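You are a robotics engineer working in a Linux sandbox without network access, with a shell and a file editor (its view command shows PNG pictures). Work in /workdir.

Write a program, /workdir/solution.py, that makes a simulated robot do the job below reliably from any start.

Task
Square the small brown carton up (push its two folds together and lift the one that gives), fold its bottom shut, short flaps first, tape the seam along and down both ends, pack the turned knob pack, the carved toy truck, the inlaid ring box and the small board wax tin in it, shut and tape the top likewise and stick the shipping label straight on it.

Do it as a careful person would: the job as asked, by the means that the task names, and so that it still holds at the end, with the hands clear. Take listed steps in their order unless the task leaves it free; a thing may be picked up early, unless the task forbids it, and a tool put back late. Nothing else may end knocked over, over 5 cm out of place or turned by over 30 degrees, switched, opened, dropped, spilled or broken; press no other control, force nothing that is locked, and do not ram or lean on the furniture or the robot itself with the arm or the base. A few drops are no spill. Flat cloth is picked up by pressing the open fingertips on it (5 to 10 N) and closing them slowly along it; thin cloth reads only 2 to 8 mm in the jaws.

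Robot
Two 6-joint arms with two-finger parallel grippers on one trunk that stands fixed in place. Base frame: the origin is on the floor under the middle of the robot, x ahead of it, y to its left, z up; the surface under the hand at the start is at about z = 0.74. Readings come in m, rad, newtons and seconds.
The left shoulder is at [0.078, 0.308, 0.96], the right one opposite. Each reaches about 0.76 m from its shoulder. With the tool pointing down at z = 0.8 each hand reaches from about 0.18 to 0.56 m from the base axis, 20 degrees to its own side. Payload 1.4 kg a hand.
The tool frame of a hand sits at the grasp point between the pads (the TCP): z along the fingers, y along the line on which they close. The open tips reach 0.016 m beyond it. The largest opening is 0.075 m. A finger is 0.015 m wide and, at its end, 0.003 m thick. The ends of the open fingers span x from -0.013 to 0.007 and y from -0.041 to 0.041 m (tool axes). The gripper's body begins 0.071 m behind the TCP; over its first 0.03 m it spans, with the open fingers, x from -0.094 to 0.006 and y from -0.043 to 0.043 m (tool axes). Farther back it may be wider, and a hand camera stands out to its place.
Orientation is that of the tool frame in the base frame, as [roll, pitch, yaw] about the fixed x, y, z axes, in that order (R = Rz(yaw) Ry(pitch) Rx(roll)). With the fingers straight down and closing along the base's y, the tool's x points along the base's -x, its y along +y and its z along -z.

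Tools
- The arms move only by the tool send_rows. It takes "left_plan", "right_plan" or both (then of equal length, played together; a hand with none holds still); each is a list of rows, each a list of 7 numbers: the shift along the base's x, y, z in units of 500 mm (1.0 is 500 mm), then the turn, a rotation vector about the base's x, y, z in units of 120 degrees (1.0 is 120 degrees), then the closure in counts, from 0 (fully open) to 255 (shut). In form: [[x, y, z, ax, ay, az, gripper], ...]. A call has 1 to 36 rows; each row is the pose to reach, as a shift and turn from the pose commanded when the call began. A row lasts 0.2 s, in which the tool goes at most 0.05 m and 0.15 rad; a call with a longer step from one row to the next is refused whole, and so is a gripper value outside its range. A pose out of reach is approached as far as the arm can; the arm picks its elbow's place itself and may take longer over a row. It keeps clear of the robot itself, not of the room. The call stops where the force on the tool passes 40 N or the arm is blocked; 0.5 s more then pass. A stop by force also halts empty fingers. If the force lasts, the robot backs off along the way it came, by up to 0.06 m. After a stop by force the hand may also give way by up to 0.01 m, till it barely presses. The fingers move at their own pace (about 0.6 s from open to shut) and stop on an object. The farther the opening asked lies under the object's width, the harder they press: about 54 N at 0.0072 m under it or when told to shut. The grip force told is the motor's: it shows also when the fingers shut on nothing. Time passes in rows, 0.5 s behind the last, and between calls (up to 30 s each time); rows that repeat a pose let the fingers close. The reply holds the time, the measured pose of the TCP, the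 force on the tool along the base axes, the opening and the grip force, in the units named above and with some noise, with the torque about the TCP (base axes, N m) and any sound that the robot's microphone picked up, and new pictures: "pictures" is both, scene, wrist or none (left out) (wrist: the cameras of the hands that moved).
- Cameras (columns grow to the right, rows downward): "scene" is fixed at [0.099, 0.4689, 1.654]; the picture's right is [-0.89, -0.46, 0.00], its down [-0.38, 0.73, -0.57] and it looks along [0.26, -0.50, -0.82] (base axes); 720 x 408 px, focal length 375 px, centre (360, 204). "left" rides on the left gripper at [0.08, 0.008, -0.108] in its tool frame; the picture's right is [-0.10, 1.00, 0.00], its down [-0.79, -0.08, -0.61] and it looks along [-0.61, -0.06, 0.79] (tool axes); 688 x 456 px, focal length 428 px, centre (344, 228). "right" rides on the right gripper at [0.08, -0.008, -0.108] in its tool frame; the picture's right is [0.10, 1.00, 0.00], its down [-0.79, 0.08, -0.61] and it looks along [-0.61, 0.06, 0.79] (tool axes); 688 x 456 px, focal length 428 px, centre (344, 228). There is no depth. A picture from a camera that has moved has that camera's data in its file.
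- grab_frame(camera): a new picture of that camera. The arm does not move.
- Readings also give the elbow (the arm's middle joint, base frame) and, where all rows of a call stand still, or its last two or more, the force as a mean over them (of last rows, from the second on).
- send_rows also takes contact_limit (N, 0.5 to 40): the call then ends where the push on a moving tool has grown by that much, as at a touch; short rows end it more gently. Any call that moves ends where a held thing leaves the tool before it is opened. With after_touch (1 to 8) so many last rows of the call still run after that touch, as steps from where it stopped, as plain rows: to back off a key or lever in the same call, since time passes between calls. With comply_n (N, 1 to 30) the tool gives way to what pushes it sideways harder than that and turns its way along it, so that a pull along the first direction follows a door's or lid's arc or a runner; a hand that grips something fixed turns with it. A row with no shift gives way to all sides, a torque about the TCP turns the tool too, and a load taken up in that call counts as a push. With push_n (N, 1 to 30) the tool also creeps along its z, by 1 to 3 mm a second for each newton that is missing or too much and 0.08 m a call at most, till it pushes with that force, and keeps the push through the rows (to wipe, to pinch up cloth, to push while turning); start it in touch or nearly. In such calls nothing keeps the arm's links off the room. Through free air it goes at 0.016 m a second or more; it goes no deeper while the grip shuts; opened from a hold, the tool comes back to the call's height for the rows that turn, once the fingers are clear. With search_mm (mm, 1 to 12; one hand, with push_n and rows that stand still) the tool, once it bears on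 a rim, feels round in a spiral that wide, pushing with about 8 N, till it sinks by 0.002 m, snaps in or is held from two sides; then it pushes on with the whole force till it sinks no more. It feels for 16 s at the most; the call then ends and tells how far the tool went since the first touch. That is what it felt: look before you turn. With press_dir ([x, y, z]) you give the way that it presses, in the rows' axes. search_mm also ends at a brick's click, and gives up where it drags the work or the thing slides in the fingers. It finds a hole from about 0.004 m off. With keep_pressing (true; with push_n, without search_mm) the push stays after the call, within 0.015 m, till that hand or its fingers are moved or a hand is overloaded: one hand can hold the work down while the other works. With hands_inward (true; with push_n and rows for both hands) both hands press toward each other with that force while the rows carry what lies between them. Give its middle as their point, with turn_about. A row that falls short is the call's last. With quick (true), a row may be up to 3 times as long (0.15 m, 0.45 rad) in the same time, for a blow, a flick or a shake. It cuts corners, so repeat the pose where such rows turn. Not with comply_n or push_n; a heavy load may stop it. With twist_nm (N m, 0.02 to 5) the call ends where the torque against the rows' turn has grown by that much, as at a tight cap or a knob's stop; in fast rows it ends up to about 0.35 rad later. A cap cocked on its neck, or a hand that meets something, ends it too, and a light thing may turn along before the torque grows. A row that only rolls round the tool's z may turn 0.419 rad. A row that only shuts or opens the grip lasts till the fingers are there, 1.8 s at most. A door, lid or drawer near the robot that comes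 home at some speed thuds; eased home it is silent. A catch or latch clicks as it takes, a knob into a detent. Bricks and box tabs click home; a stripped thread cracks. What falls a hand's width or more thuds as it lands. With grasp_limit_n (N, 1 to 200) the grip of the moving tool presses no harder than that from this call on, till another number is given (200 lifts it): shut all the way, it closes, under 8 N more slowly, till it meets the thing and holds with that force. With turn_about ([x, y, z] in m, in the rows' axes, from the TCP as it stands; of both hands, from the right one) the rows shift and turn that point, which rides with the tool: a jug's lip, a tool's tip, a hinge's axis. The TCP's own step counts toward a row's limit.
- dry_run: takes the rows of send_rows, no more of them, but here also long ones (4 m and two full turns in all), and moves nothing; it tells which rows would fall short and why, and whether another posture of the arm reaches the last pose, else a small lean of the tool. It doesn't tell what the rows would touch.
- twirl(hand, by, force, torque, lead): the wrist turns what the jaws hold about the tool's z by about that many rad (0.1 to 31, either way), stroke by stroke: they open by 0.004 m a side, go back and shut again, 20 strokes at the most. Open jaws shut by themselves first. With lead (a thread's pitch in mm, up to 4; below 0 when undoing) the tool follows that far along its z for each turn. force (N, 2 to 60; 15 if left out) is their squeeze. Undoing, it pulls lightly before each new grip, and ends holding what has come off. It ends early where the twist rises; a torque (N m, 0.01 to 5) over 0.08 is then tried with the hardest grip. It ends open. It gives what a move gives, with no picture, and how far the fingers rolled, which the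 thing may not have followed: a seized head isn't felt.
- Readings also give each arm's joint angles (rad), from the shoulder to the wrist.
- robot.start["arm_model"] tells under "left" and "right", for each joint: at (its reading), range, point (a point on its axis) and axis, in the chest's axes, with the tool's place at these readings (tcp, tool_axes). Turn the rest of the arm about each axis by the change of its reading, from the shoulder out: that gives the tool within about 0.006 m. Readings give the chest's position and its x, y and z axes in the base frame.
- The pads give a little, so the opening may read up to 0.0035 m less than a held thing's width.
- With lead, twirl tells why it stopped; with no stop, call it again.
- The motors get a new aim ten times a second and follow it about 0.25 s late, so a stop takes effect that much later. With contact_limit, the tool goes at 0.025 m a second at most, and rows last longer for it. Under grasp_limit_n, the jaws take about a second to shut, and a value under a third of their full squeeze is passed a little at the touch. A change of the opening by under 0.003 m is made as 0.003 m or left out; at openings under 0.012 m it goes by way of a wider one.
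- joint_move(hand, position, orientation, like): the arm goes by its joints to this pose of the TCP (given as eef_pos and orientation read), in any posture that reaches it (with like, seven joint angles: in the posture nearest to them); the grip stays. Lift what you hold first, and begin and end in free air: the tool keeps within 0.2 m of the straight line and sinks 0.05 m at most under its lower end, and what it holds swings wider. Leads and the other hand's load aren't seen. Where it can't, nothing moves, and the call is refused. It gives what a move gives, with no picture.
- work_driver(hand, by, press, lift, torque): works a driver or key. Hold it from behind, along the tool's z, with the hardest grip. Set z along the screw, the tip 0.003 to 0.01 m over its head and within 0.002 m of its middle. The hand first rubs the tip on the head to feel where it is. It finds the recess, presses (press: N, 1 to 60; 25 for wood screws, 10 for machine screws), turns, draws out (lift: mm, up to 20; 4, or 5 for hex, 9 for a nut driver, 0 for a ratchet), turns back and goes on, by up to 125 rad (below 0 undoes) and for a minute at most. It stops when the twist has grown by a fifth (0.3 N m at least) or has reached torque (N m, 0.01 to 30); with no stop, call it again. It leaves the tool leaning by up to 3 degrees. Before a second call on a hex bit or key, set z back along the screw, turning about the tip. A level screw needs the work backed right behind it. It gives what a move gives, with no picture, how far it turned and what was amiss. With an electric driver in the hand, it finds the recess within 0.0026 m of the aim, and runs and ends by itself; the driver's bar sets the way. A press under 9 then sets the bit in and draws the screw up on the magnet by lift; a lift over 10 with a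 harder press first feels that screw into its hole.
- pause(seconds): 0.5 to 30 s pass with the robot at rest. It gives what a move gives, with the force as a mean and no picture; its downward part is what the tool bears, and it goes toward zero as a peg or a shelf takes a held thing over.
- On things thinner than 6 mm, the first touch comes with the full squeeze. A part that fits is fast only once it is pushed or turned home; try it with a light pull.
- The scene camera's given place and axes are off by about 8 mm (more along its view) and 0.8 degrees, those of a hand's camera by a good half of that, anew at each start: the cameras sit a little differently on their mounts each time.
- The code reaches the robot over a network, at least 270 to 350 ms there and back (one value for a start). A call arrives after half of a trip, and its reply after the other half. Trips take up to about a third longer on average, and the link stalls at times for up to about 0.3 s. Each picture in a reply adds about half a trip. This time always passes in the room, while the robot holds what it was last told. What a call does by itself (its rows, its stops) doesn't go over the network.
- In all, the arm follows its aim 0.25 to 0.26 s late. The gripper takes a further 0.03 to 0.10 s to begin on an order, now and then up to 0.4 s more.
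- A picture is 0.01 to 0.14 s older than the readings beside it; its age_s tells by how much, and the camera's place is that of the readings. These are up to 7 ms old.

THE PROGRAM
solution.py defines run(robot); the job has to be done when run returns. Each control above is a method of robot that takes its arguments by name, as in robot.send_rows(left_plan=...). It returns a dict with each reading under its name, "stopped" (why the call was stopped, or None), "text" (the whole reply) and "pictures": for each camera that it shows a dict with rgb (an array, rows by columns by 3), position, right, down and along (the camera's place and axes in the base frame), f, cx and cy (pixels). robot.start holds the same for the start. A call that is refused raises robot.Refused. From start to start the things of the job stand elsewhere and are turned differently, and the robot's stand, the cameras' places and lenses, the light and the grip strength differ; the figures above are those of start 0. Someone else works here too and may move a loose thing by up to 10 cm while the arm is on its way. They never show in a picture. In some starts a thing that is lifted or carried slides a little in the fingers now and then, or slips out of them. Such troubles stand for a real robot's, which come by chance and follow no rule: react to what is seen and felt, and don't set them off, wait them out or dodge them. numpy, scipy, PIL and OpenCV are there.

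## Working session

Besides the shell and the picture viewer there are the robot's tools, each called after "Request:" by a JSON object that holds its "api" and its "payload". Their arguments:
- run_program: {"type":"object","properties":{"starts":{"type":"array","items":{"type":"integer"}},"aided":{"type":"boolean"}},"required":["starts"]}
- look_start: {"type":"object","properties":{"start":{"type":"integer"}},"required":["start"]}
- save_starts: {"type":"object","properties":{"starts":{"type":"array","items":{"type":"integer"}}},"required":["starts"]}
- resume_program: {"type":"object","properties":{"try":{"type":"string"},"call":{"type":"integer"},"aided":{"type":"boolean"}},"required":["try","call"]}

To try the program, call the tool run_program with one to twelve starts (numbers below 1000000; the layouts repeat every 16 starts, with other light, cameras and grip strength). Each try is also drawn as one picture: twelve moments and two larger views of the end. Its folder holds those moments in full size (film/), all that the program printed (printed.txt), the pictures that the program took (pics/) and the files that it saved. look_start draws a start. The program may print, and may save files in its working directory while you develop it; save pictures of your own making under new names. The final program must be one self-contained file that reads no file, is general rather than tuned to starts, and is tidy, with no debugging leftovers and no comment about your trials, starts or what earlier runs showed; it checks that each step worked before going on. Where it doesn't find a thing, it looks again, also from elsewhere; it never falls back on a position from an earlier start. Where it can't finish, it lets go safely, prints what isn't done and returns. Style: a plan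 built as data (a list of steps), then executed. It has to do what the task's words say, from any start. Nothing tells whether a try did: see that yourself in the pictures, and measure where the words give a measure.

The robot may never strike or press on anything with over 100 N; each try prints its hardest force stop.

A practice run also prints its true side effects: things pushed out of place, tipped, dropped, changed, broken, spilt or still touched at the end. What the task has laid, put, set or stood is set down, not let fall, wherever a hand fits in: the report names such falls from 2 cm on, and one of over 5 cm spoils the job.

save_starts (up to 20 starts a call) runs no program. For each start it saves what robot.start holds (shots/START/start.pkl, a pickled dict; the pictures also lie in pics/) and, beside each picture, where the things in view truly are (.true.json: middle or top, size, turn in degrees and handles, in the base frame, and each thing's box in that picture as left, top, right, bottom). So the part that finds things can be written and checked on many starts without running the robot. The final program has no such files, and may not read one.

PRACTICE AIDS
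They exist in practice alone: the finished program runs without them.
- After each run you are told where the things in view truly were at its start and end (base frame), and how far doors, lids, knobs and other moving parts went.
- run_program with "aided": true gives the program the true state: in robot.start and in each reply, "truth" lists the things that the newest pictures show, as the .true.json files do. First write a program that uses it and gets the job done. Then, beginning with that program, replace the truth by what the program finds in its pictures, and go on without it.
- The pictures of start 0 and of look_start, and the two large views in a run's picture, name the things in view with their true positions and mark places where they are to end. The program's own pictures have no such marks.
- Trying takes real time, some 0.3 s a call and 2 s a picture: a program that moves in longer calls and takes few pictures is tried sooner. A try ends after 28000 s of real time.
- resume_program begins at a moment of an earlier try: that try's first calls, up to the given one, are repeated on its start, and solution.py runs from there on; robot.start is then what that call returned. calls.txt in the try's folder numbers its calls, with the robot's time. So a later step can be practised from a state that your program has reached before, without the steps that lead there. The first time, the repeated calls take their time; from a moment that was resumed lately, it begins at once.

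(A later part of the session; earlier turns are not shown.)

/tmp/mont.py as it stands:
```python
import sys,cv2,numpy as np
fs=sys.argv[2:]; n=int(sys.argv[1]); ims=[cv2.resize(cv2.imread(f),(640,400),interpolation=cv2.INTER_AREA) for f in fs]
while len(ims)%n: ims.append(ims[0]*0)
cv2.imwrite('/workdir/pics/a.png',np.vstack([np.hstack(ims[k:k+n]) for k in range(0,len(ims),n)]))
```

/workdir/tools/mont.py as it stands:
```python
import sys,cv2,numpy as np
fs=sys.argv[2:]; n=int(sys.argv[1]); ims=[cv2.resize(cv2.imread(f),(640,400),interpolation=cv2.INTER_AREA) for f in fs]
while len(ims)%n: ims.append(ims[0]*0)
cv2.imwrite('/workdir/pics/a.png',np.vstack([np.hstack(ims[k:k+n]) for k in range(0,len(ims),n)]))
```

View /workdir/pics/a.png

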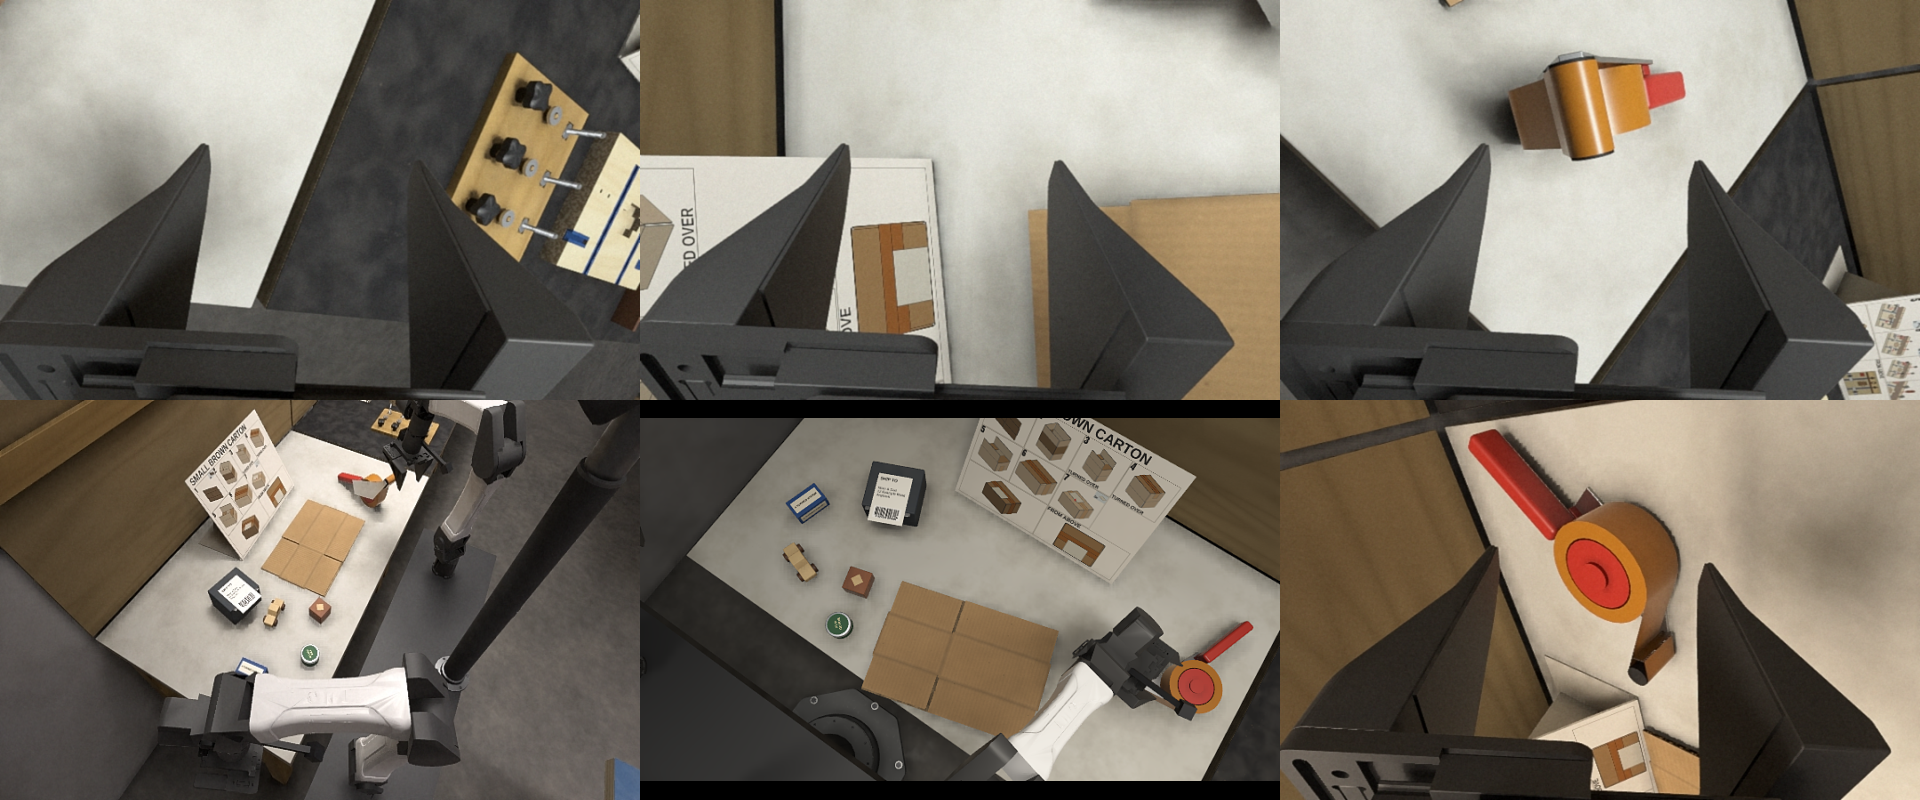

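```bash
cd /workdir; grep -h -E "FAILED" runs/099*/log.txt runs/10[0-3]*/log.txt | cut -c1-150; for r in 102_start73 102_start81 103_start109; do echo == $r; grep -E "TROUBLE" -B6 runs/$r/log.txt | head -8 | cut -c1-200; done; python3 tools/mont.py 3 $(for r in 102_start73 102_start81 103_start109; do echo runs/$r/film/$(ls runs/$r/film | tail -1); done); sed -n 1,200p fin/g_job.py
```

```text
FAILED 13 fold the short top flaps #849: a short flap does not stay folded
FAILED 3 stand it bottom up #315: the carton is not to be seen as it should be
FAILED 8 stand it on its bottom #512: there is no way to move the gun
FAILED 4 fold the short bottom flaps #490: the carton is not to be seen as it should be
FAILED 10 pack the toy truck #751: there is no way to move the toy truck
FAILED 11 pack the ring box #624: the right hand finds no free way
FAILED 13 fold the short top flaps #838: a short flap does not stay folded
FAILED 2 square the carton up #1209: the carton is not to be seen as it should be
FAILED 10 pack the toy truck #545: the toy truck is not to be seen
FAILED 18 press the label down #946: the label is not to be seen on the carton
FAILED 3 stand it bottom up #366: the carton is not to be seen as it should be
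FAILED 3 stand it bottom up #307: the flap is not between the fingers
FAILED 2 square the carton up #1155: the carton does not open
FAILED 0 look the table over #307: the feeder is not to be seen
FAILED 15 tape the top #733: the gun is not to be seen
FAILED 15 tape the top #720: the gun is not to be seen
FAILED 2 square the carton up #1111: the carton does not open
FAILED 6 tape the bottom #379: the gun is not to be seen
== 102_start73
#581 r[263 -388 16] F[-1 -0 0] g22 
#582 r[264 -390 27] F[-0 0 -0] g22 
#583 r[264 -390 26] F[-0 -0 0] g55 
#584 r[261 -395 87] F[-0 -1 2] g55 
  see #593 [413 -123 -40] 0.81 n5 sk90 [90 84 90 84] err[-8 1 2]2
  tape [0.15 0.22 0.41 0.70 0.70] bt=90 ft=90 lt=90 lW=88 rt=90 c[468 -71 792]-42/90
  TROUBLE #593 tape: the tape does not lie as it should
--
== 102_start81
  Taping 83 40.50 -62 28 -38 52 -40 30 -47 | 0.6
#581 l[-61 1 171] F[0 0 -0] 
#582 l[-63 0 167] F[0 0 0] 
  #583 NOTE stopped in row 36 (right hand): the held thing left the tool; the commanded pose is now th []
  #584 realigned left
  #585 realigned right
  TROUBLE #585 tape: the right hand was stopped on its way
#586 l[-75 -0 236] F[0 0 -1] r[305 -221 573] F[-1 -1 -0] 
== 103_start109
#238 r[290 -356 78] F[-1 -1 1] g22 
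  Taping 83 42.70 -63 29 -55 52 -39 32 -53 | 1.5
#240 l[-63 -0 243] F[0 0 -0] 
  #242 NOTE stopped in row 1 (right hand): the held thing left the tool; the commanded pose is now the []
  #243 realigned left
  #244 realigned right
  TROUBLE #244 tape: the right hand was stopped on its way
#245 l[-70 -0 276] F[-0 0 0] r[239 -73 334] F[-0 -0 0] bb=51 fb=49 lb=93 lW=87 rb=92 c[288 -129 866]-63/90
# ---------------------------------------------------------------- the job's state

REST = {'left': Way(V(0.26, 0.40, 0.99), tool(25, 10), pt=ZERO), 'right': Way(V(0.26, -0.44, 0.99), tool(-30, 10), pt=ZERO)}
CAMERA_AT = {hand: V(0.08, 0.008 * SIDE[hand], -0.108) for hand in HANDS}


def camera_axes(hand):
    """A hand camera's right, down and along in the tool frame, as columns."""
    along, down = unit((-0.61, -0.06 * SIDE[hand], 0.79)), V(-0.79, -0.08 * SIDE[hand], -0.61)
    right = unit(np.cross(down, along))
    return np.c_[right, np.cross(along, right), along]


def watching(hand, eye, target, roll):
    """The waypoint that puts a hand's camera at eye, with target above the fingers in its picture."""
    along = unit(target - eye); down = rotv(along * rad(roll)) @ unit(np.cross(along, np.cross(V(1, 0, 0), along)))
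    R = np.c_[np.cross(down, along), down, along] @ Rx(-13) @ camera_axes(hand).T
    return Way(eye, R, 75, pt=CAMERA_AT[hand])


class Job(Bot):
    """The robot, its cameras and what it knows of the table."""

    def __init__(self, robot):
        super().__init__(robot)
        self.carton, self.spots = None, {}      # spots: x, y and yaw of each thing that stands on the table
        self.doubts = []                        # other states that the carton may be in, until it has been seen
        self.layout, self.gun_home = None, None
        self.missed = []                        # the hands and waypoints of grasps that came to nothing
        self.holding = {}                       # by hand: the thing in it, the grip, and the spot to set it down at
        self.flawed = 0                         # how many strips of tape have not lain as they should

    def boxes(self, *without):
        """What stands on the table, as boxes."""
        things = [box for name, spot in self.spots.items() if name not in without for box in shape(name, spot)]
        return things + [box for carton in (self.carton, *self.doubts) if 'carton' not in without for box in carton.boxes()]

    def room(self, *without): return Room(self.boxes(*without), self.near, {hand: arm.offset for hand, arm in self.arms.items()}, self.missed)

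    def expect(self, carton, *otherwise):
        """Notes the state that the carton is about to be brought into. It may stay as it is, or end otherwise."""
        self.carton, self.doubts = carton, [self.carton, *otherwise]

    def rest(self, *hands, boxes=None):
        """Takes hands to their resting places; where the way of one is barred, the other one first."""
        def back(hand):
            if norm(self.arms[hand].goal(ZERO).p - REST[hand].p) > 0.03: self.travel(hand, REST[hand], boxes or self.boxes())

        for hand in hands or HANDS:
            try:
                back(hand)
            except NoWay:
                back(OTHER[hand])
                back(hand)

    def hold(self, kind, room=None, **given):
        """The best hold of a kind for the carton as it is, sought also from the choices that the layout has made."""
        tried = []
        for start in [(), *(hold.choices for _, hold in self.layout.holds() if type(hold) is kind)]:
            tried.append(kind.suited(room or self.room('carton'), start, **{'carton': self.carton, **given}))
            if tried[-1].left_over < 1: break
        best = min(tried, key=lambda hold: hold.left_over)
        self.log_hold(best)
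        return best

    def withdraw(self, ways, **options):
        """Moves the hands towards their waypoints as far as they reach with ease."""
        for hand, way in ways.items():
            arm, own_room = self.arms[hand], self.own_room(hand)
            for p in np.linspace(way.p, arm.goal(way.pt).p, 9):
                ways[hand] = way.but(p=p)
                q, margin = ways[hand].solve(hand)
                if min(margin + 0.03, *to_limits(q - arm.offset)) > 0.04 and own_room(q) > min(0.003, own_room(arm.q) - 0.002): break
        return self.move(ways, **{'step': 18, **options})

    def freedom(self, hand, way):
        """How far an arm at a waypoint would be from the other arm."""
        arm, other = self.arms[hand], self.arms[OTHER[hand]]
        return apart(*balls(hand, way.solve(hand)[0] - arm.offset), *balls(other.hand, other.q - other.offset))

    def go(self, hand, way, boxes=None, **options):
        """Takes a hand to a waypoint, the other one making way where it has to."""
        if self.freedom(hand, way) > 0.005:
            with contextlib.suppress(NoWay): return self.travel(hand, way, boxes or self.boxes(), **options)
        self.rest(OTHER[hand])
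        self.travel(hand, way, boxes or self.boxes(), **options)

    def gather(self, ways):
        """Takes the hands to their waypoints, first the one whose place is the freer, or else the other one."""
        order = sorted(ways, key=lambda hand: -self.freedom(hand, ways[hand]))
        try:
            self.go(order[0], ways[order[0]])
            for hand in order[1:]: self.travel(hand, ways[hand], self.boxes())
        except NoWay:
            self.rest()
            for hand in order[::-1]: self.travel(hand, ways[hand], self.boxes())
        self.settle(*ways)

    def viewpoints(self, hand, targets, boxes, reach, sides):
        """One viewpoint on each target, in postures that differ as much as they can, in a short order.

        sides gives for the first targets from about which way they are to be seen.
        """
        points, own_room, chosen = hand_points(0.075), self.own_room(hand), []
        for target, side in itertools.zip_longest(targets, sides):
            fine = []
            for spread in np.linspace(0.1, 0.5, 600 if side is None else 2000):
                slant = unit(V(*self.rng.normal(size=2) * 0.55, 1) if side is None else unit(side) + self.rng.normal(size=3) * spread)
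                way = watching(hand, target + slant * self.rng.uniform(*reach), target, self.rng.uniform(-180, 180))
                q, margin = way.solve(hand)
                ordinary = slant[2] > 0.6 and abs(q[4] - math.pi / 2) < 0.9 and margin > 0.2 and chain(hand, q)[2][3:, 0].min() > 0.14
                if ordinary and own_room(q) > 0.02 and clearance(hand, q, points, boxes) > 0.035:
                    unlike = [norm((q - c) * V(1.5, 1.5, 1.5, 1, 1, 0.6)) for c, _ in chosen] or [-norm(q - self.arms[hand].q)]
                    fine.append((min(unlike), q, way))
                    if len(fine) == (25 if side is None else 6): break
            if fine: chosen.append(max(fine, key=lambda f: f[0])[1:])
        q = self.arms[hand].q
        while chosen:
            q, way = chosen.pop(int(np.argmin([abs(c - q).max() for c, _ in chosen])))
            yield way

    def tour(self, hand, targets, boxes, reach=(0.27, 0.42), sides=()):
        """Takes a hand's picture of each target that it can get a view of."""
        for way in self.viewpoints(hand, targets, boxes, reach, sides):
            try: self.travel(hand, way, boxes)
            except Trouble: continue
            yield self.eyes.look(hand)

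    def spot_of(self, name, views, near=None, witnesses=1):
        """Where at least so many of the views show a thing, or None. What has a colour like its own is left out of them."""
        alike = ('carton', 'leaflet', 'gun', 'toy truck', 'ring box') if name in ('toy truck', 'ring box') else ()
        spot, seen = locate(name, views, self.boxes(name, *{'carton', *self.spots} - {*alike}), near)
        return spot if len({patch.view for patch in seen}) >= witnesses else None

    def note(self, name, spot):
        """Keeps a thing's new spot, at the one of its like turns that is nearest to the old; gives how far it moved."""
        old = self.spots[name]
        self.spots[name] = V(*spot[:2], old[2] + wrap(spot[2] - old[2], SYMMETRY[name]))
        return norm(spot[:2] - old[:2])

    def search(self, name):
        """Looks for a thing ever wider about its last place. Gives its spot, or None, and the views."""
        self.rest()
        last, views = on_table(*self.spots[name]), [self.eyes.look('scene')]
        hand = 'left' if last.origin[1] > -0.1 else 'right'
        for spread in (30, 80, 150):
            views += self.tour(hand, [last(*self.rng.normal(size=2) * spread) for _ in range(2)], self.boxes() + UNEXPLORED[:1])
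            spot = self.spot_of(name, views)
            if spot is not None: break
            hand = OTHER[hand] if abs(last.origin[1]) < 0.25 else hand
        return spot, views

    def see_label(self, spot, boxes):
        """Looks closely at the label on its feeder. Gives its exact spot, or None where it is not there, and the views."""
        for reach in ((0.23, 0.3), (0.3, 0.4), (0.4, 0.5)):
            views = list(self.tour('left', [on_table(*spot)(0, -10, LABEL_HEIGHT)] * 2, boxes, reach))
            if views: break
        else:
            return None, []
        spot, share = fit_label(views, spot, (14, 8, 4))
        self.log_text(f'label {fmt(spot * V(1000, 1000, 1))} {share:.2f}')
        return spot if share > 0.45 else None, views

    def see_carton(self, *hands):
        """Looks at the carton from the scene camera and with the hands, and brings its state up to date. Gives the views."""
        views = []
        for _ in range(3):
            for hand in hands or HANDS:
                middle, sides = corners(self.carton.boxes()[::3]).mean((0, 1)), [self.carton.frame.along(0, SIDE[hand], 1.1)]
                views += self.tour(hand, [middle] * 2, self.boxes(), (0.33, 0.45), () if self.carton.lying else sides)
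            views.append(self.eyes.look('scene'))
            carton, share = seen_carton(views, (self.carton, *self.doubts))
            self.log(carton, share, views)
            if share > 0.5:
                self.carton, self.doubts = carton, []
                return views
            self.rest(*hands)
        raise Trouble('the carton is not to be seen as it should be')


UNEXPLORED = [(V(0.5, 0, TABLE), LEVEL, V(0.4, 1, 0.09)), (V(0.86, -0.3, TABLE), LEVEL, V(0.3, 0.4, 0.4)),
              (V(0.4, 0.9, 1), LEVEL, V(1, 0.33, 1)), (V(0.4, -1, 1), LEVEL, V(1, 0.28, 1))]
OVERVIEW = {'left': [(0.27, 0.2), (0.5, 0.25), (0.52, 0.05)], 'right': [(0.45, -0.5), (0.64, -0.3), (0.24, -0.35)]}
CARTON_MARKS = {'left': [(-70, -70), (-70, 70), (-40, 0), (0, -60), (0, 60), (-70, 0)],
                'right': [(-50, -70), (-50, 70), (200, -70), (200, 70), (75, 0), (150, 0)]}


def survey(job):
    """Looks at the table from many postures, and calibrates arms and cameras on the flat carton."""
    first = [job.eyes.refresh(View(camera, job.robot.start['pictures'][camera], job.arms)) for camera in ('scene', 'right')]
    job.rest(boxes=UNEXPLORED)
    views = [job.eyes.look('scene')]
    spot = flat_carton(first + views)
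    for hand in ('right', 'left'):
        views += job.tour(hand, [V(x, y, TABLE) for x, y in OVERVIEW[hand]], UNEXPLORED, (0.36, 0.48))
        if spot is None: spot = flat_carton(views)
        if spot is None: raise Trouble('the flat carton is not to be seen')
        views += job.tour(hand, [on_table(*spot)(*mark) for mark in CARTON_MARKS[hand]], UNEXPLORED)
        job.rest(hand, boxes=UNEXPLORED)
```

View /workdir/pics/a.png

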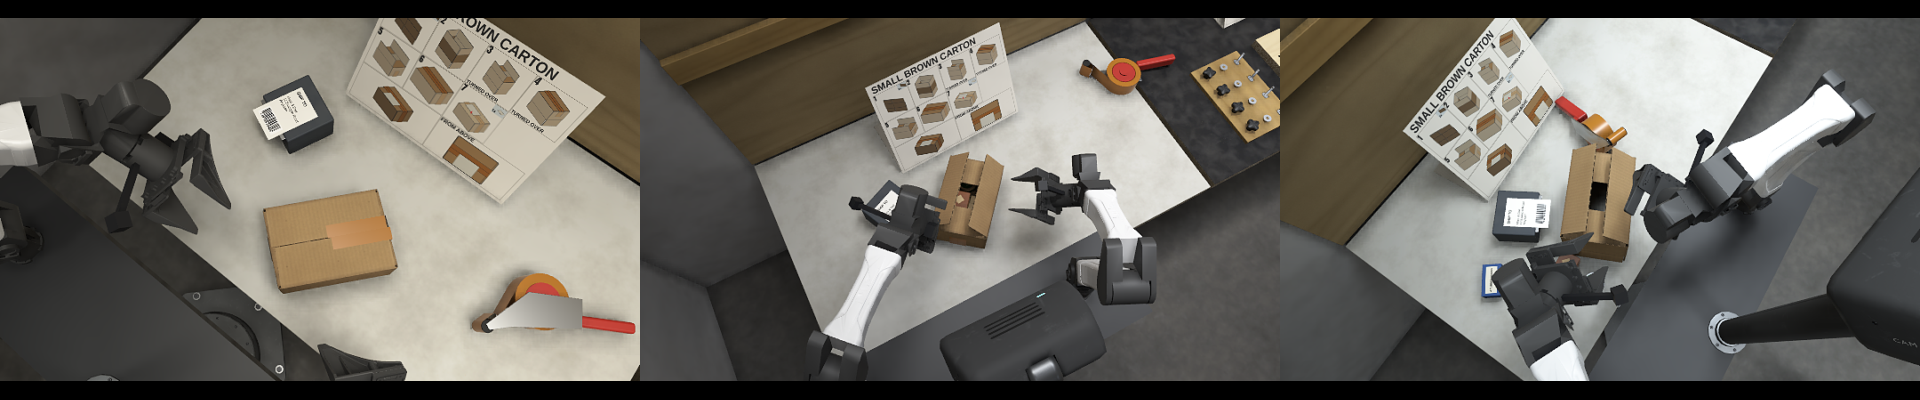

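```bash
cd /workdir; cat fin/j_seal.py; grep -n "class Taping" -A62 fin/f_holds.py
```

```text
# ---------------------------------------------------------------- shutting and taping an end

SHEARS = (0, 0.7, 1.4, 2.1, -1.5, -2.3, -3.1, -3.9, 0, 0.7, -0.7)       # N


def press_in(job, hold, hands):
    """Pushes the flaps in by stages, each with the force that the last one took. Gives the greatest angles that they reached.

    While the flaps pass the rim, a shear pulls the carton square so that they fit between its walls. Where one catches
    on a wall, more shear is tried, and then less. The hands lean apart as far as they must.
    """
    shears = list(np.clip(0.27 * (90 - job.carton.skew), 0, 1.8) * (hold.DEEP > 90) + V(*SHEARS))
    efforts, lifts, history, spare = np.ones(len(hands)), np.zeros(len(hands)), [np.full(len(hands), -90)] * 4, 0.005
    for _ in range(34):
        angles, felt, sunk = np.transpose([hold.felt(hand, job.arms[hand]) for hand in hands])
        job.log_fold(angles, felt, sunk)
        if np.ptp(angles) > 60 or any((sunk > 15) & (angles < 45)): break
        history.append(angles)
        if all((angles > hold.DEEP + hold.PAST - 4) | (angles > hold.ENOUGH) & (angles < history[-3] + 3)): break
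        if 70 < angles.min() < min(100, history[-2].min() + 2.5): shears.pop(0)
        if not shears or 100 < angles.min() < history[-5].min() + 2: break
        if angles.mean() > 12: efforts = np.clip(0.3 * efforts + 0.7 * felt, 0.8, 1.7)
        lifts = np.clip(lifts + 0.7 * sunk, 0, 12)
        goals = np.minimum(np.maximum(angles, 0) + 13, min(max(angles.min(), 0) + 28, hold.DEEP + hold.PAST))
        for hold.away in range(0, 15, 2):
            ways = {hand: hold.push(hand, goal, effort, 0, shears[0] * (50 < angles.min() < 100), lift)
                    for hand, goal, effort, lift in zip(hands, goals, efforts, lifts)}
            if job.spare(ways) > spare: break
        job.log_away(hold.away, job.spare(ways))
        if not job.move(ways, step=5): spare += 0.006
    return np.clip(np.max(history, 0), 0, hold.DEEP)


def fold_pair(job, kind):
    """Pushes two facing flaps well past where they are to stay, and holds them there while their creases set."""
    def angle(hand): return job.carton.upper[kind.FLAPS[hand]]
    def standing(): return [hand for hand in HANDS if angle(hand) < 0.7 * kind.REST]
    def start(hand, out): return hold.push(hand, max(angle(hand) - 25, 0), 0, out)

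    hold, hands = job.hold(kind), standing() or HANDS
    job.gather({hand: start(hand, 24).back(0, 30) if hand in hands else hold.brace(hand, 0).back(0, 60) for hand in HANDS})
    for hand in {*HANDS} - {*hands}: job.move({hand: [hold.brace(hand, 0.3), hold.brace(hand, 1)]}, step=8, hold=2)
    job.move({hand: [start(hand, 24), start(hand, 5)] for hand in hands}, step=15)
    reached = dict(zip(hands, press_in(job, hold, hands)))
    job.call('pause', seconds=CREASE_SETS)
    job.move({hand: [hold.push(hand, reached[hand] * share) for share in (0.8, 0.65, 0.47)] for hand in hands}, step=15)
    job.withdraw({hand: arm.goal().back(0, 60) for hand, arm in job.arms.items()})
    for hand in hands: job.carton = job.carton.with_flaps(kind.FLAPS[hand], max(angle(hand), kind.REST * min(reached[hand] / kind.ENOUGH, 1)))
    job.see_carton()
    return min(map(angle, HANDS)) > 0.9 * kind.REST if kind.DEEP > 90 else min(reached.values()) > kind.ENOUGH and not standing()


def fold_short(job):
    bring_back(job)
    if not fold_pair(job, ShortFolding): raise Trouble('a short flap does not stay folded')


def fold_long(job):
    """Folds the long flaps. They wedge on a short flap that has sprung up too far, which is then folded again."""
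    bring_back(job)
    if fold_pair(job, LongFolding): return
    if job.carton.upper[::2].max() < 25: fold_short(job)
    raise Trouble('a long flap does not stay folded')


def sounds(job, ways, **options):
    """Plays a stretch of the stroke, and gives what the tape was heard to do on it: rip off the roll, or snap."""
    before = len(job.heard)
    job.play({'right': ways}, **options)
    return re.findall('rip|snap', job.heard[before:])


def up_and_over(job, hold):
    """Rolls the gun up the near wall, and on till it is felt to have gone over the edge. Tells whether the tape took on the wall."""
    end, push = hold.END, V(-hold.PUSH * hold.firm, 0, 0)
    job.play({'right': [hold.roller(end, hold.LOW), hold.roller(end, hold.LOW, push)],
              'left': [hold.shut(0, 40, V(0, 0, -16)), hold.shut(0, 40, V(3, 0, -16))]}, step=8, hold=3)
    taken = sounds(job, hold.roller(end, 34, push), step=6)[-1:] == ['rip']
    job.heard, wall = '', hold.miss(job.right)[0]
    if abs(wall + hold.GIVE) > 16: raise Trouble('the roller does not meet the wall where it should')
    hold.off = V(wall + hold.GIVE, 0, 0)
    for down in range(26, -20, -5):
        job.play({'right': hold.roller(end, down, 0.8 * push)}, step=5)
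        if hold.miss(job.right)[0] < -hold.GIVE - 5: break
    else:
        raise Trouble('the roller does not get over the edge')
    job.play({'right': [hold.roller(end - 16, 0, V(-2, 0, -1)), hold.roller(end - 20, 0, V(-0.5, 0, -6))],
              'left': hold.shut(0, 40, V(0, 0, -16))}, step=4, hold=1)
    return taken


def over_and_down(job, hold):
    """Lets the roller over the far edge, rolls it down that wall and tips the gun till its blade cuts the tape.
    Tells whether the tape came down the wall in one piece."""
    end, push = -hold.END, V(hold.PUSH * hold.firm, 0, 0)
    hold.off = hold.off + UP * (hold.miss(job.right)[2] + hold.GIVE - 2)
    job.play({'right': [hold.roller(end + 8, 1, -3 * UP), hold.roller(end - 10, 8), hold.roller(end - 10, 31)]}, step=6)
    job.play({'right': hold.roller(end, 31, push), 'left': hold.steady(0, V(-3, 0, -16))}, hold=3)
    if hold.miss(job.right)[0] > 25: raise Trouble('the roller does not meet the wall where it should')
    whole = 'snap' not in job.heard
    down = sounds(job, hold.roller(end, hold.LOW, push), step=5)[:1] == ['rip']
    for tipped in hold.CUT + V(0, 6, 12):
        if 'snap' in sounds(job, hold.roller(end, hold.LOW, push, tipped), turn=0.04, hold=1): break
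    job.play({'right': [hold.roller(end, hold.LOW, ZERO, hold.CUT), hold.roller(end - 22, hold.LOW, ZERO, hold.CUT)],
              'left': hold.steady(0, V(0, 0, -16))}, step=8)
    return whole and down


def lay_tape(job):
    """Tapes the seam in one stroke. Tells whether the tape was heard to pay out on both walls and the top without tearing."""
    hold = job.hold(Taping, firm=min(1 + 0.15 * job.flawed, 1.45))
    press = -6 * hold.firm * UP
    job.go('left', hold.shut(62, 75)); job.settle('left')
    job.travel('right', hold.roller(hold.END + 25, hold.LOW), job.boxes('gun'), turn=0.08); job.settle('right')
    if not job.right.holds(): raise Trouble('the gun has slipped out of the hand')
    job.play({'left': hold.shut(30, 75, -3 * UP)}, step=10)
    job.move({'left': [hold.shut(10, 60, -7 * UP), hold.shut(0, 40, -9 * UP)]}, step=3, hold=1)
    job.play({'left': [hold.shut(0, 40, -force * UP) for force in (10, 11, 12, 13, 14)]}, hold=2)
    taken = up_and_over(job, hold)
    job.play({'right': hold.roller(hold.PAUSE, 0, press)}, step=7)
    job.carton = job.carton.but(upper=[90] * 4)
    job.withdraw({'left': hold.shut(25, 40)})
    job.play({'left': [hold.steady(30), hold.steady(3), hold.steady(0, -16 * UP)]}, step=10, hold=1)
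    along = sounds(job, [hold.roller(x, 0, press) for x in (0, -55, -103)], step=8).count('rip') >= 2
    laid = over_and_down(job, hold) and along and taken
    job.withdraw({'left': hold.steady(50)})
    job.rest('left', boxes=job.boxes('gun'))
    job.withdraw({'right': hold.roller(-hold.END - 22, -45, ZERO, hold.CUT)})
    if not along: job.carton = hold.carton
    return laid


def tape_seen(job):
    """Whether the flaps are seen to stay shut, with tape all along their seam."""
    views = job.see_carton()
    at, top = job.carton.frame, job.carton.rim + BOARD
    contrasts = V(*[tape_contrast(views, at(x, 0, top), at.along(0, 1)) for x in range(-90, 91, 45)])
    job.log_tape(contrasts, views)
    return job.carton.upper.min() > 80 and not (contrasts < 0.15).any()


def tape(job):
    if job.carton.upper[::2].min() < 0.7 * LongFolding.REST: fold_long(job)
    lay_gun_ready(job)
    pick(job, 'gun', lambda: (0, 'right', GUN_GRIP))
    laid = lay_tape(job)
    set_down(job, 'right')
    if not (tape_seen(job) and laid):
        job.flawed += 1
        raise Trouble('the tape does not lie as it should')
243:class Taping(Hold):
244-    """The right hand rolls the gun up the carton's +x wall, along the seam and down the other wall, and tips it to cut.
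245-    The left hand first keeps the long flaps shut, and then steadies the carton from beside the tape."""
246-    CHOICES = dict(rise=(80, 4), fall=(40, 1), shut_x=(-55, 12), shut_tilt=(24, 5), steady_x=(-10, 25), steady_y=(50, 5),
247-                   steady_az=(-40, 25), steady_tilt=(25, 5), steady_roll=(-40, 40))
248-    LOW, END, PAUSE = 66, LENGTH / 2 + BOARD + 10, 52       # the roller: how far down the walls, x at the walls, x while the left hand shifts
249-    CUT, GIVE = 20, 7       # the tipping that brings the blade to the wall; how far gun and fingers give under the roller's push, mm
250-    PUSH = 5.5              # N
251-    ROLLER_AT, off = GUN_GRIP.local(ROLLER / 1000) / 1000, ZERO     # off: by how much the roller has been felt to stand off, mm
252-
253-    def roller(self, x, down, force=ZERO, tipped=0):
254-        """The roller at x, down mm below where it rolls on the top. The gun leans up from the seam less and less."""
255-        at, lean = self.carton.frame, np.interp(x, (-115, self.PAUSE), (self.fall, self.rise)) + tipped
256-        p = at(*self.off + V(x, 0, self.carton.rim + BOARD + 10 - down))
257-        return Way(p, at.R @ Ry(lean) @ Rx(90) @ GUN_GRIP.R, 0, at.R @ force, self.ROLLER_AT)
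258-
259-    def miss(self, arm):
260-        """How far an arm's roller stands from its goal, along the carton's axes."""
261-        return (arm.pose(self.ROLLER_AT)[0] - arm.goal(self.ROLLER_AT).p) @ self.carton.frame.R * 1000
262-
263-    def shut(self, up, gap, force=ZERO):
264-        at = self.carton.frame
265-        return Way(at(self.shut_x, 0, self.carton.rim + BOARD + up), at.R @ tool(0, self.shut_tilt), gap, at.R @ force)
266-
267-    def steady(self, up, force=ZERO):
268-        at = self.carton.frame
269-        return Way(at(self.steady_x, self.steady_y, self.carton.rim + BOARD + up),
270-                   at.R @ tool(self.steady_az, self.steady_tilt, self.steady_roll), 0, at.R @ force)
271-
272-    def gun(self, way):
273-        R = way.R @ GUN_GRIP.R.T
274-        return Frame(way.p - R @ ROLLER / 1000, R)
275-
276-    def strains(self, room):
277-        shut, steady, push = self.shut(0, 40, V(3, 0, -16)), self.steady(0, V(-3, 0, -16)), V(5.5, 0, 0)
278-        strain = room.strain({'left': self.shut(50, 75)})
279-        midway = self.roller(self.PAUSE, 0, -5 * UP)
280-        for left, right in ((shut, self.roller(self.END + 20, self.LOW)), (shut, self.roller(self.END, 0, -push)), (self.shut(25, 40), midway),
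281-                            (self.steady(30), midway), (steady, self.roller(-30, 0, -6 * UP)), (steady, self.roller(-self.END, 0, push)),
282-                            (steady, self.roller(-self.END, self.LOW, push)), (steady, self.roller(-self.END - 12, 30)),
283-                            (steady, self.roller(-self.END - 22, self.LOW, ZERO, self.CUT))):
284-            gun = self.gun(right); points = gun.origin + GUN_SKIN @ gun.R.T / 1000
285-            strain += room.strain({'left': left, 'right': right}) + [room.keeps(points, 17)]
286-            strain.append(lack(distance(left.p + (hand_points(left.gap / 1000) - TIP) @ left.R.T, gun_boxes(gun)), 0.012, 0.004))
287-        return strain
288-
289-
290-class Tipping(Hold):
291-    """Both hands squeeze the shut end of the carton, each with one open finger, and lay it down at the spot goal."""
292-    CHOICES = dict(lean=(45, 3), first=(50, 5), last=(-15, 5))
293-
294-    def laid(self): return Carton(self.goal, skew=90, lower=self.carton.upper)
295-
296-    def squeeze(self, hand, angle, force=0, out=0):
297-        s = SIDE[hand]
298-        at = on_table(*between(shifted(self.carton.spot, 0, -48), shifted(self.goal, 0, -6), angle / 90))
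299-        R = at.R @ Rx(between(self.first, self.last, angle / 90)) @ tool(90 - 90 * s, self.lean, -90 * s)
300-        z = 126 * sin(angle) + 120 * cos(angle) + 12 * sin(2 * angle)
301-        finger = TIP - V(0, 0.0375, 0) * np.sign(R[:, 1] @ at.along(s))
302-        return Way(at(-s * (LENGTH / 2 + BOARD + out), 0, z), R, 75, at.along(s * force), finger)
303-
304-    def strains(self, room):
305-        walls = self.carton.boxes()[::3]
```

```bash
cd /workdir; cat fin/b_bot.py
```

```text
# ---------------------------------------------------------------- moving

class Way:
    """A waypoint: the tool point pt at p, the tool turned to R, the fingers gap mm open, exerting the force F at pt.

    None keeps what is. With joints, the way there is straight in joint angles rather than in space.
    """

    def __init__(self, p=None, R=None, gap=None, F=ZERO, pt=TIP, joints=False):
        self.p, self.R, self.gap, self.F, self.pt, self.joints = p, R, gap, V(*F), pt, joints

    def but(self, **changes):
        other = copy.copy(self); vars(other).update(changes)
        return other

    def back(self, mm, up=0):
        """The same, drawn back along the tool and raised, without force."""
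        return self.but(p=self.p + (UP * up - self.R[:, 2] * mm) / 1000, F=ZERO)

    def solve(self, hand): return ik(hand, self.p - self.R @ self.pt, self.R)


def joint_way(hand, q, gap=None): return Way(*fk(hand, q), gap, pt=ZERO, joints=True)


class Arm:
    """One arm: where it is meant to be, and the aim that puts it there in spite of soft joints and friction."""
    adrift = False                      # whether the robot's command may differ from the one last sent

    def __init__(self, hand, reply):
        self.hand = hand
        self.offset = np.zeros(6)       # true joint angles less the readings
        self.take(reply); self.reset(); self.release()
        self.opening = 75 if self.gap > 70 else 0

    def take(self, reply):
        self.read = V(*reply[self.hand + '_eef_pos']), Rotation.from_euler('xyz', reply[self.hand + '_orientation']).as_matrix()
        self.q_read = ik(self.hand, *self.read)[0]
        self.gap = reply[self.hand + '_finger_gap'] * 1000

    def relax(self):
        """Takes the place where the arm is for its goal."""
        self.q = self.q_read + self.offset
        self.slip, self.trim, self.push = np.zeros((3, 6))

    def reset(self):
        self.sent = self.read
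        self.relax()

    def release(self):
        self.load = None                # where a held weight acts, in the tool frame, and that weight
        self.held = np.zeros((0, 3))    # points on a held thing, in the tool frame

    def holds(self): return self.load is not None and self.gap > 10

    def pose(self, pt=TIP):
        p, R = fk(self.hand, self.q_read + self.offset)
        return p + R @ pt, R

    def goal(self, pt=TIP):
        p, R = fk(self.hand, self.q)
        return Way(p + R @ pt, R, pt=pt)

    def give(self, q, pt, F): return jacobian(self.hand, q, pt).T @ F / STIFF

    def exerts(self, pt=TIP):
        """The force that the hand exerts at pt, from how far the joints trail their aim."""
        q = self.q_read + self.offset
        trail = ik(self.hand, *self.sent)[0] - self.q_read - self.slip * DRAG
        if self.load: trail -= self.give(q, self.load[0], UP * self.load[1])
        return np.linalg.lstsq(jacobian(self.hand, q, pt).T / (STIFF * DRAG)[:, None], trail / DRAG, rcond=None)[0]

    def solve(self, p, R, pt):
        q = ik(self.hand, p - R @ pt, R)[0]
        if norm(fk(self.hand, q)[0] + R @ pt - p) > 1e-4 or to_limits(q - self.offset).min() < -0.03:
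            raise Trouble(f'the {self.hand} arm cannot reach {np.round(p, 3)}')
        return q

    def ends(self, way):
        now = self.goal(way.pt)
        return now.p, now.R, now.p if way.p is None else way.p, now.R if way.R is None else way.R

    def count(self, way, step, turn):
        p0, R0, p1, R1 = self.ends(way)
        joints = abs(self.solve(p1, R1, way.pt) - self.q).max()
        return math.ceil(max(norm(p1 - p0) * 1000 / step, norm(logR(R1 @ R0.T)) / turn, joints / turn, 1) - 1e-6)

    def rows(self, way, n):
        p0, R0, p1, R1 = self.ends(way); turn = logR(R1 @ R0.T)
        q0, q1 = self.q, self.solve(p1, R1, way.pt)
        push0, push1 = self.push, self.give(q1, way.pt, way.F)
        if way.gap is not None: self.opening = way.gap
        rows = []
        for k in np.arange(1, n + 1) / n:
            q = q0 + (q1 - q0) * k if way.joints else self.solve(p0 + (p1 - p0) * k, rotv(turn * k) @ R0, way.pt)
            self.slip = np.clip(self.slip + (q - self.q) / 0.003, -1, 1)
            self.trim = self.trim * np.exp(-abs(q - self.q) / 0.015)
            self.q, self.push = q, push0 + (push1 - push0) * k
            aim = q - self.offset + self.slip * DRAG + self.push + self.trim
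            if self.load: aim += self.give(q, self.load[0], UP * self.load[1])
            rows.append((*fk(self.hand, np.clip(aim, Q_LOW + 0.008, Q_HIGH - 0.008)), counts(self.opening)))
        return rows


def clearance(hand, q, points, boxes):
    """How far an arm, with these points in its tool frame, stays from the table and the boxes."""
    p, R = fk(hand, q); P = p + points @ R.T
    return min(P[:, 2].min() - TABLE, distance(P, boxes).min(), arm_room(hand, q, boxes).min())


class Bot:
    """Both arms, and the calls that move them."""

    def __init__(self, robot):
        self.robot, self.reply = robot, robot.start
        self.arms = {hand: Arm(hand, robot.start) for hand in HANDS}
        self.left, self.right = self.arms.values()
        self.rng, self.heard, self.stopped = np.random.default_rng(0), '', None
        self.near, self.sides = 0.35, (-0.6, 0.3)       # the table's near edge (x), and its right and left edges (y)

    def call(self, name, **args):
        self.reply = getattr(self.robot, name)(**args)
        if 'left_eef_pos' in self.reply:
            for arm in self.arms.values(): arm.take(self.reply)
        self.heard += ''.join(line for line in self.reply.get('text', '').splitlines() if line.startswith('heard'))
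        return self.reply

    def realign(self):
        """Rows are relative, so an arm is told its pose anew after a stop, or where its rows have fallen short."""
        for arm in filter(lambda arm: arm.adrift, self.arms.values()):
            with contextlib.suppress(self.robot.Refused):
                self.call('joint_move', hand=arm.hand, position=arm.sent[0].tolist(), like=list(self.reply[arm.hand + '_joint angles']),
                          orientation=Rotation.from_matrix(arm.sent[1]).as_euler('xyz').tolist())
                arm.adrift = False

    def own_room(self, hand):
        """A function of an arm's posture: how far the robot reckons it to be from its body and from the other arm."""
        other = balls(OTHER[hand], ik(OTHER[hand], *self.arms[OTHER[hand]].sent)[0])

        def room(q):
            X, r = balls(hand, q - self.arms[hand].offset)
            return min(leeway(hand, X, r), apart(X, r, *other))
        return room

    def spare(self, ways):
        """How far the robot would reckon the arms to be apart, were they sent to these waypoints."""
        sent = {hand: copy.copy(arm).rows(ways[hand], 1)[0][:2] if hand in ways else arm.sent for hand, arm in self.arms.items()}
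        return apart(*(part for hand in HANDS for part in balls(hand, ik(hand, *sent[hand])[0])))

    def move(self, ways, step=30, turn=0.12, hold=0, **options):
        """Plays each hand's waypoints together, in rows of step mm. False where the robot stopped them."""
        ways = {self.arms[h]: w if isinstance(w, list) else [w] for h, w in ways.items()}
        rows, before = {a: [] for a in ways}, {a: dict(vars(a)) for a in ways}
        try:
            for k in range(max(map(len, ways.values()))):
                now = {a: w[k] for a, w in ways.items() if k < len(w)}
                n = max(a.count(w, step, turn) for a, w in now.items())
                for a in ways: rows[a] += a.rows(now[a], n) if a in now else rows[a][-1:] * n
        except Trouble:
            for a in ways: vars(a).update(before[a])
            raise
        short = [{a: (*a.sent, 0) for a in ways}]
        for row in zip(*rows.values()):
            pairs = {a: (p0, R0, p - p0, logR(R @ R0.T), grip) for (a, (p0, R0, _)), (p, R, grip) in zip(short[-1].items(), row)}
            n = math.ceil(max(max(norm(d) / 0.048, norm(t) / 0.145, 0.001) for _, _, d, t, _ in pairs.values()))
            short += [{a: (p + d * j / n, rotv(t * j / n) @ R, grip) for a, (p, R, d, t, grip) in pairs.items()} for j in range(1, n + 1)]
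        short = short[1:] + short[-1:] * hold
        for k in range(0, len(short), 36):
            part = short[k:k + 36]
            plans = {a.hand + '_plan': [[*map(float, (p - a.sent[0]) / 0.5), *map(float, logR(R @ a.sent[1].T) / rad(120)), grip]
                                        for p, R, grip in (row[a] for row in part)] for a in ways}
            self.call('send_rows', **plans, **options)
            self.stopped = self.reply['stopped']
            if self.stopped or 'out of reach' in self.reply['text']:
                for a in self.arms.values() if self.stopped else ways:
                    a.reset(); a.adrift = True
                    if f'({a.hand} hand): the held thing left' in str(self.stopped): a.release()
                self.realign()
                return False
            for a in ways: a.sent = part[-1][a][:2]
        return True

    def play(self, ways, **options):
        """Like move, where the work cannot go on after a stop."""
        if not self.move(ways, **options) and self.stopped: raise Trouble(self.stopped.split(';')[0])

    def settle(self, *hands, within=1.5, tries=2):
        """Takes out what is left between goal and readings, in free air."""
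        for _ in range(tries):
            off = [a for a in map(self.arms.get, hands) if norm(a.pose()[0] - a.goal().p) > within / 1000]
            if not off: return
            for a in off:
                miss = a.q - a.q_read - a.offset
                miss *= abs(miss) > 0.002
                slip = np.where(miss == 0, a.slip, np.sign(miss))
                a.trim, a.slip = a.trim + miss * (0.5 + 0.5 * (slip * a.slip > 0.5)), slip
            self.move({a.hand: Way() for a in off}, hold=1)

    def route(self, hand, goal, gap, boxes, wanted):
        """Joint postures that lead a hand to the posture goal, clear of the boxes and of the other arm.

        What the hand holds stays over the table.
        """
        arm, own_room = self.arms[hand], self.own_room(hand)
        points = np.vstack([hand_points(gap / 1000), hand_points(arm.gap / 1000)[:len(FINGER)], arm.held])
        ends = [(fk(hand, q), V(clearance(hand, q, points, boxes) - 0.004, own_room(q) - 0.002)) for q in (arm.q, goal)]

        def free(q):
            p = fk(hand, q)[0]
            need = np.min([(wanted, wanted - 0.015)] + [have + 0.15 * norm(p - p0) for (p0, _), have in ends], 0)
            over_table = not arm.load or p[0] > min(max(self.near + 0.06, 0.26), *(p0[0] - 0.01 for (p0, _), _ in ends))
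            return over_table and own_room(q) > need[1] and clearance(hand, q, points, boxes) > need[0]

        def open_between(a, b): return all(map(free, np.linspace(a, b, int(abs(b - a).max() / 0.045) + 3)[1:-1]))

        def shortened(path):
            k = next(k for k in range(len(path) - 1, 0, -1) if k == 1 or open_between(path[0], path[k]))
            return [path[k]] + (shortened(path[k:]) if k + 1 < len(path) else [])

        def guesses(k):
            """Postures about k from the ends of the way, or that far above it."""
            (p, R), _ = ends[self.rng.integers(2)]
            q, margin = ik(hand, p + (UP - R[:, 2] * self.rng.uniform() + self.rng.normal(size=3) * 0.5) * k, rotv(self.rng.normal(size=3) * k * 2) @ R)
            yield arm.q + (goal - arm.q) * np.clip(self.rng.uniform(-0.3, 1.3), 0, 1) + V(0, -2.2, self.rng.uniform(-1, 1), 0, 0, 0) * k
            if margin > 0.08: yield from (q, q + (goal - arm.q) * self.rng.uniform(-0.6, 0.6) * (self.rng.random(6) < 0.5))

        if open_between(arm.q, goal): return [goal]
        trees = [[arm.q]], [[goal]]     # the free paths from each end
        for spread in np.linspace(0.02, 0.3, 300):
            for q in guesses(spread * self.rng.uniform(0.3, 1.5)):
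                if to_limits(q - arm.offset).min() < 0.06 or not free(q): continue
                reached = []
                for paths in trees:
                    nearest = sorted(paths, key=lambda path: norm((path[-1] - q) * V(1, 1, 1, 0.6, 0.6, 0.4)))[:2]
                    path = next((path for path in nearest if open_between(path[-1], q)), None)
                    if path: paths.append(path + [q]); reached.append(path)
                if len(reached) == 2: return shortened(reached[0] + [q] + reached[1][::-1])
        raise NoWay(f'the {hand} hand finds no free way')

    def lowest_route(self, hand, *demands):
        """A route; with a thing in the hand, the one of several on which that goes the shortest and lowest way."""
        arm, paths = self.arms[hand], [self.route(hand, *demands)]

        def exposure(path):
            postures = np.vstack([np.linspace(a, b, 5) for a, b in zip([arm.q, *path], path)])
            P = np.array([p + R @ arm.load[0] for p, R in (fk(hand, q) for q in postures)])
            return (P[1:, 2] - TABLE) ** 2 @ norm(np.diff(P, axis=0), axis=1)

        if not arm.load or len(paths[0]) == 1: return paths[0]
        with contextlib.suppress(NoWay):
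            while len(paths) < 10: paths.append(self.route(hand, *demands))
        return min(paths, key=exposure)

    def travel(self, hand, way, boxes, turn=0.13):
        """Takes a hand through free air to a waypoint, or as near to it as the robot lets it."""
        arm = self.arms[hand]; gap = arm.opening if way.gap is None else way.gap
        options = {} if arm.load else {'grasp_limit_n': FULL_SQUEEZE}
        for wanted in (0.025, 0.04, 0.055):
            path = self.lowest_route(hand, arm.solve(way.p, way.R, way.pt), gap, boxes, wanted)
            if self.move({hand: [joint_way(hand, q, gap) for q in path]}, step=45, turn=turn, hold=1, **options): return self.realign()
            if self.stopped: break
            if norm(arm.pose(way.pt)[0] - way.p) < 0.015: return
        raise Trouble(f'the {hand} hand was stopped on its way')
```

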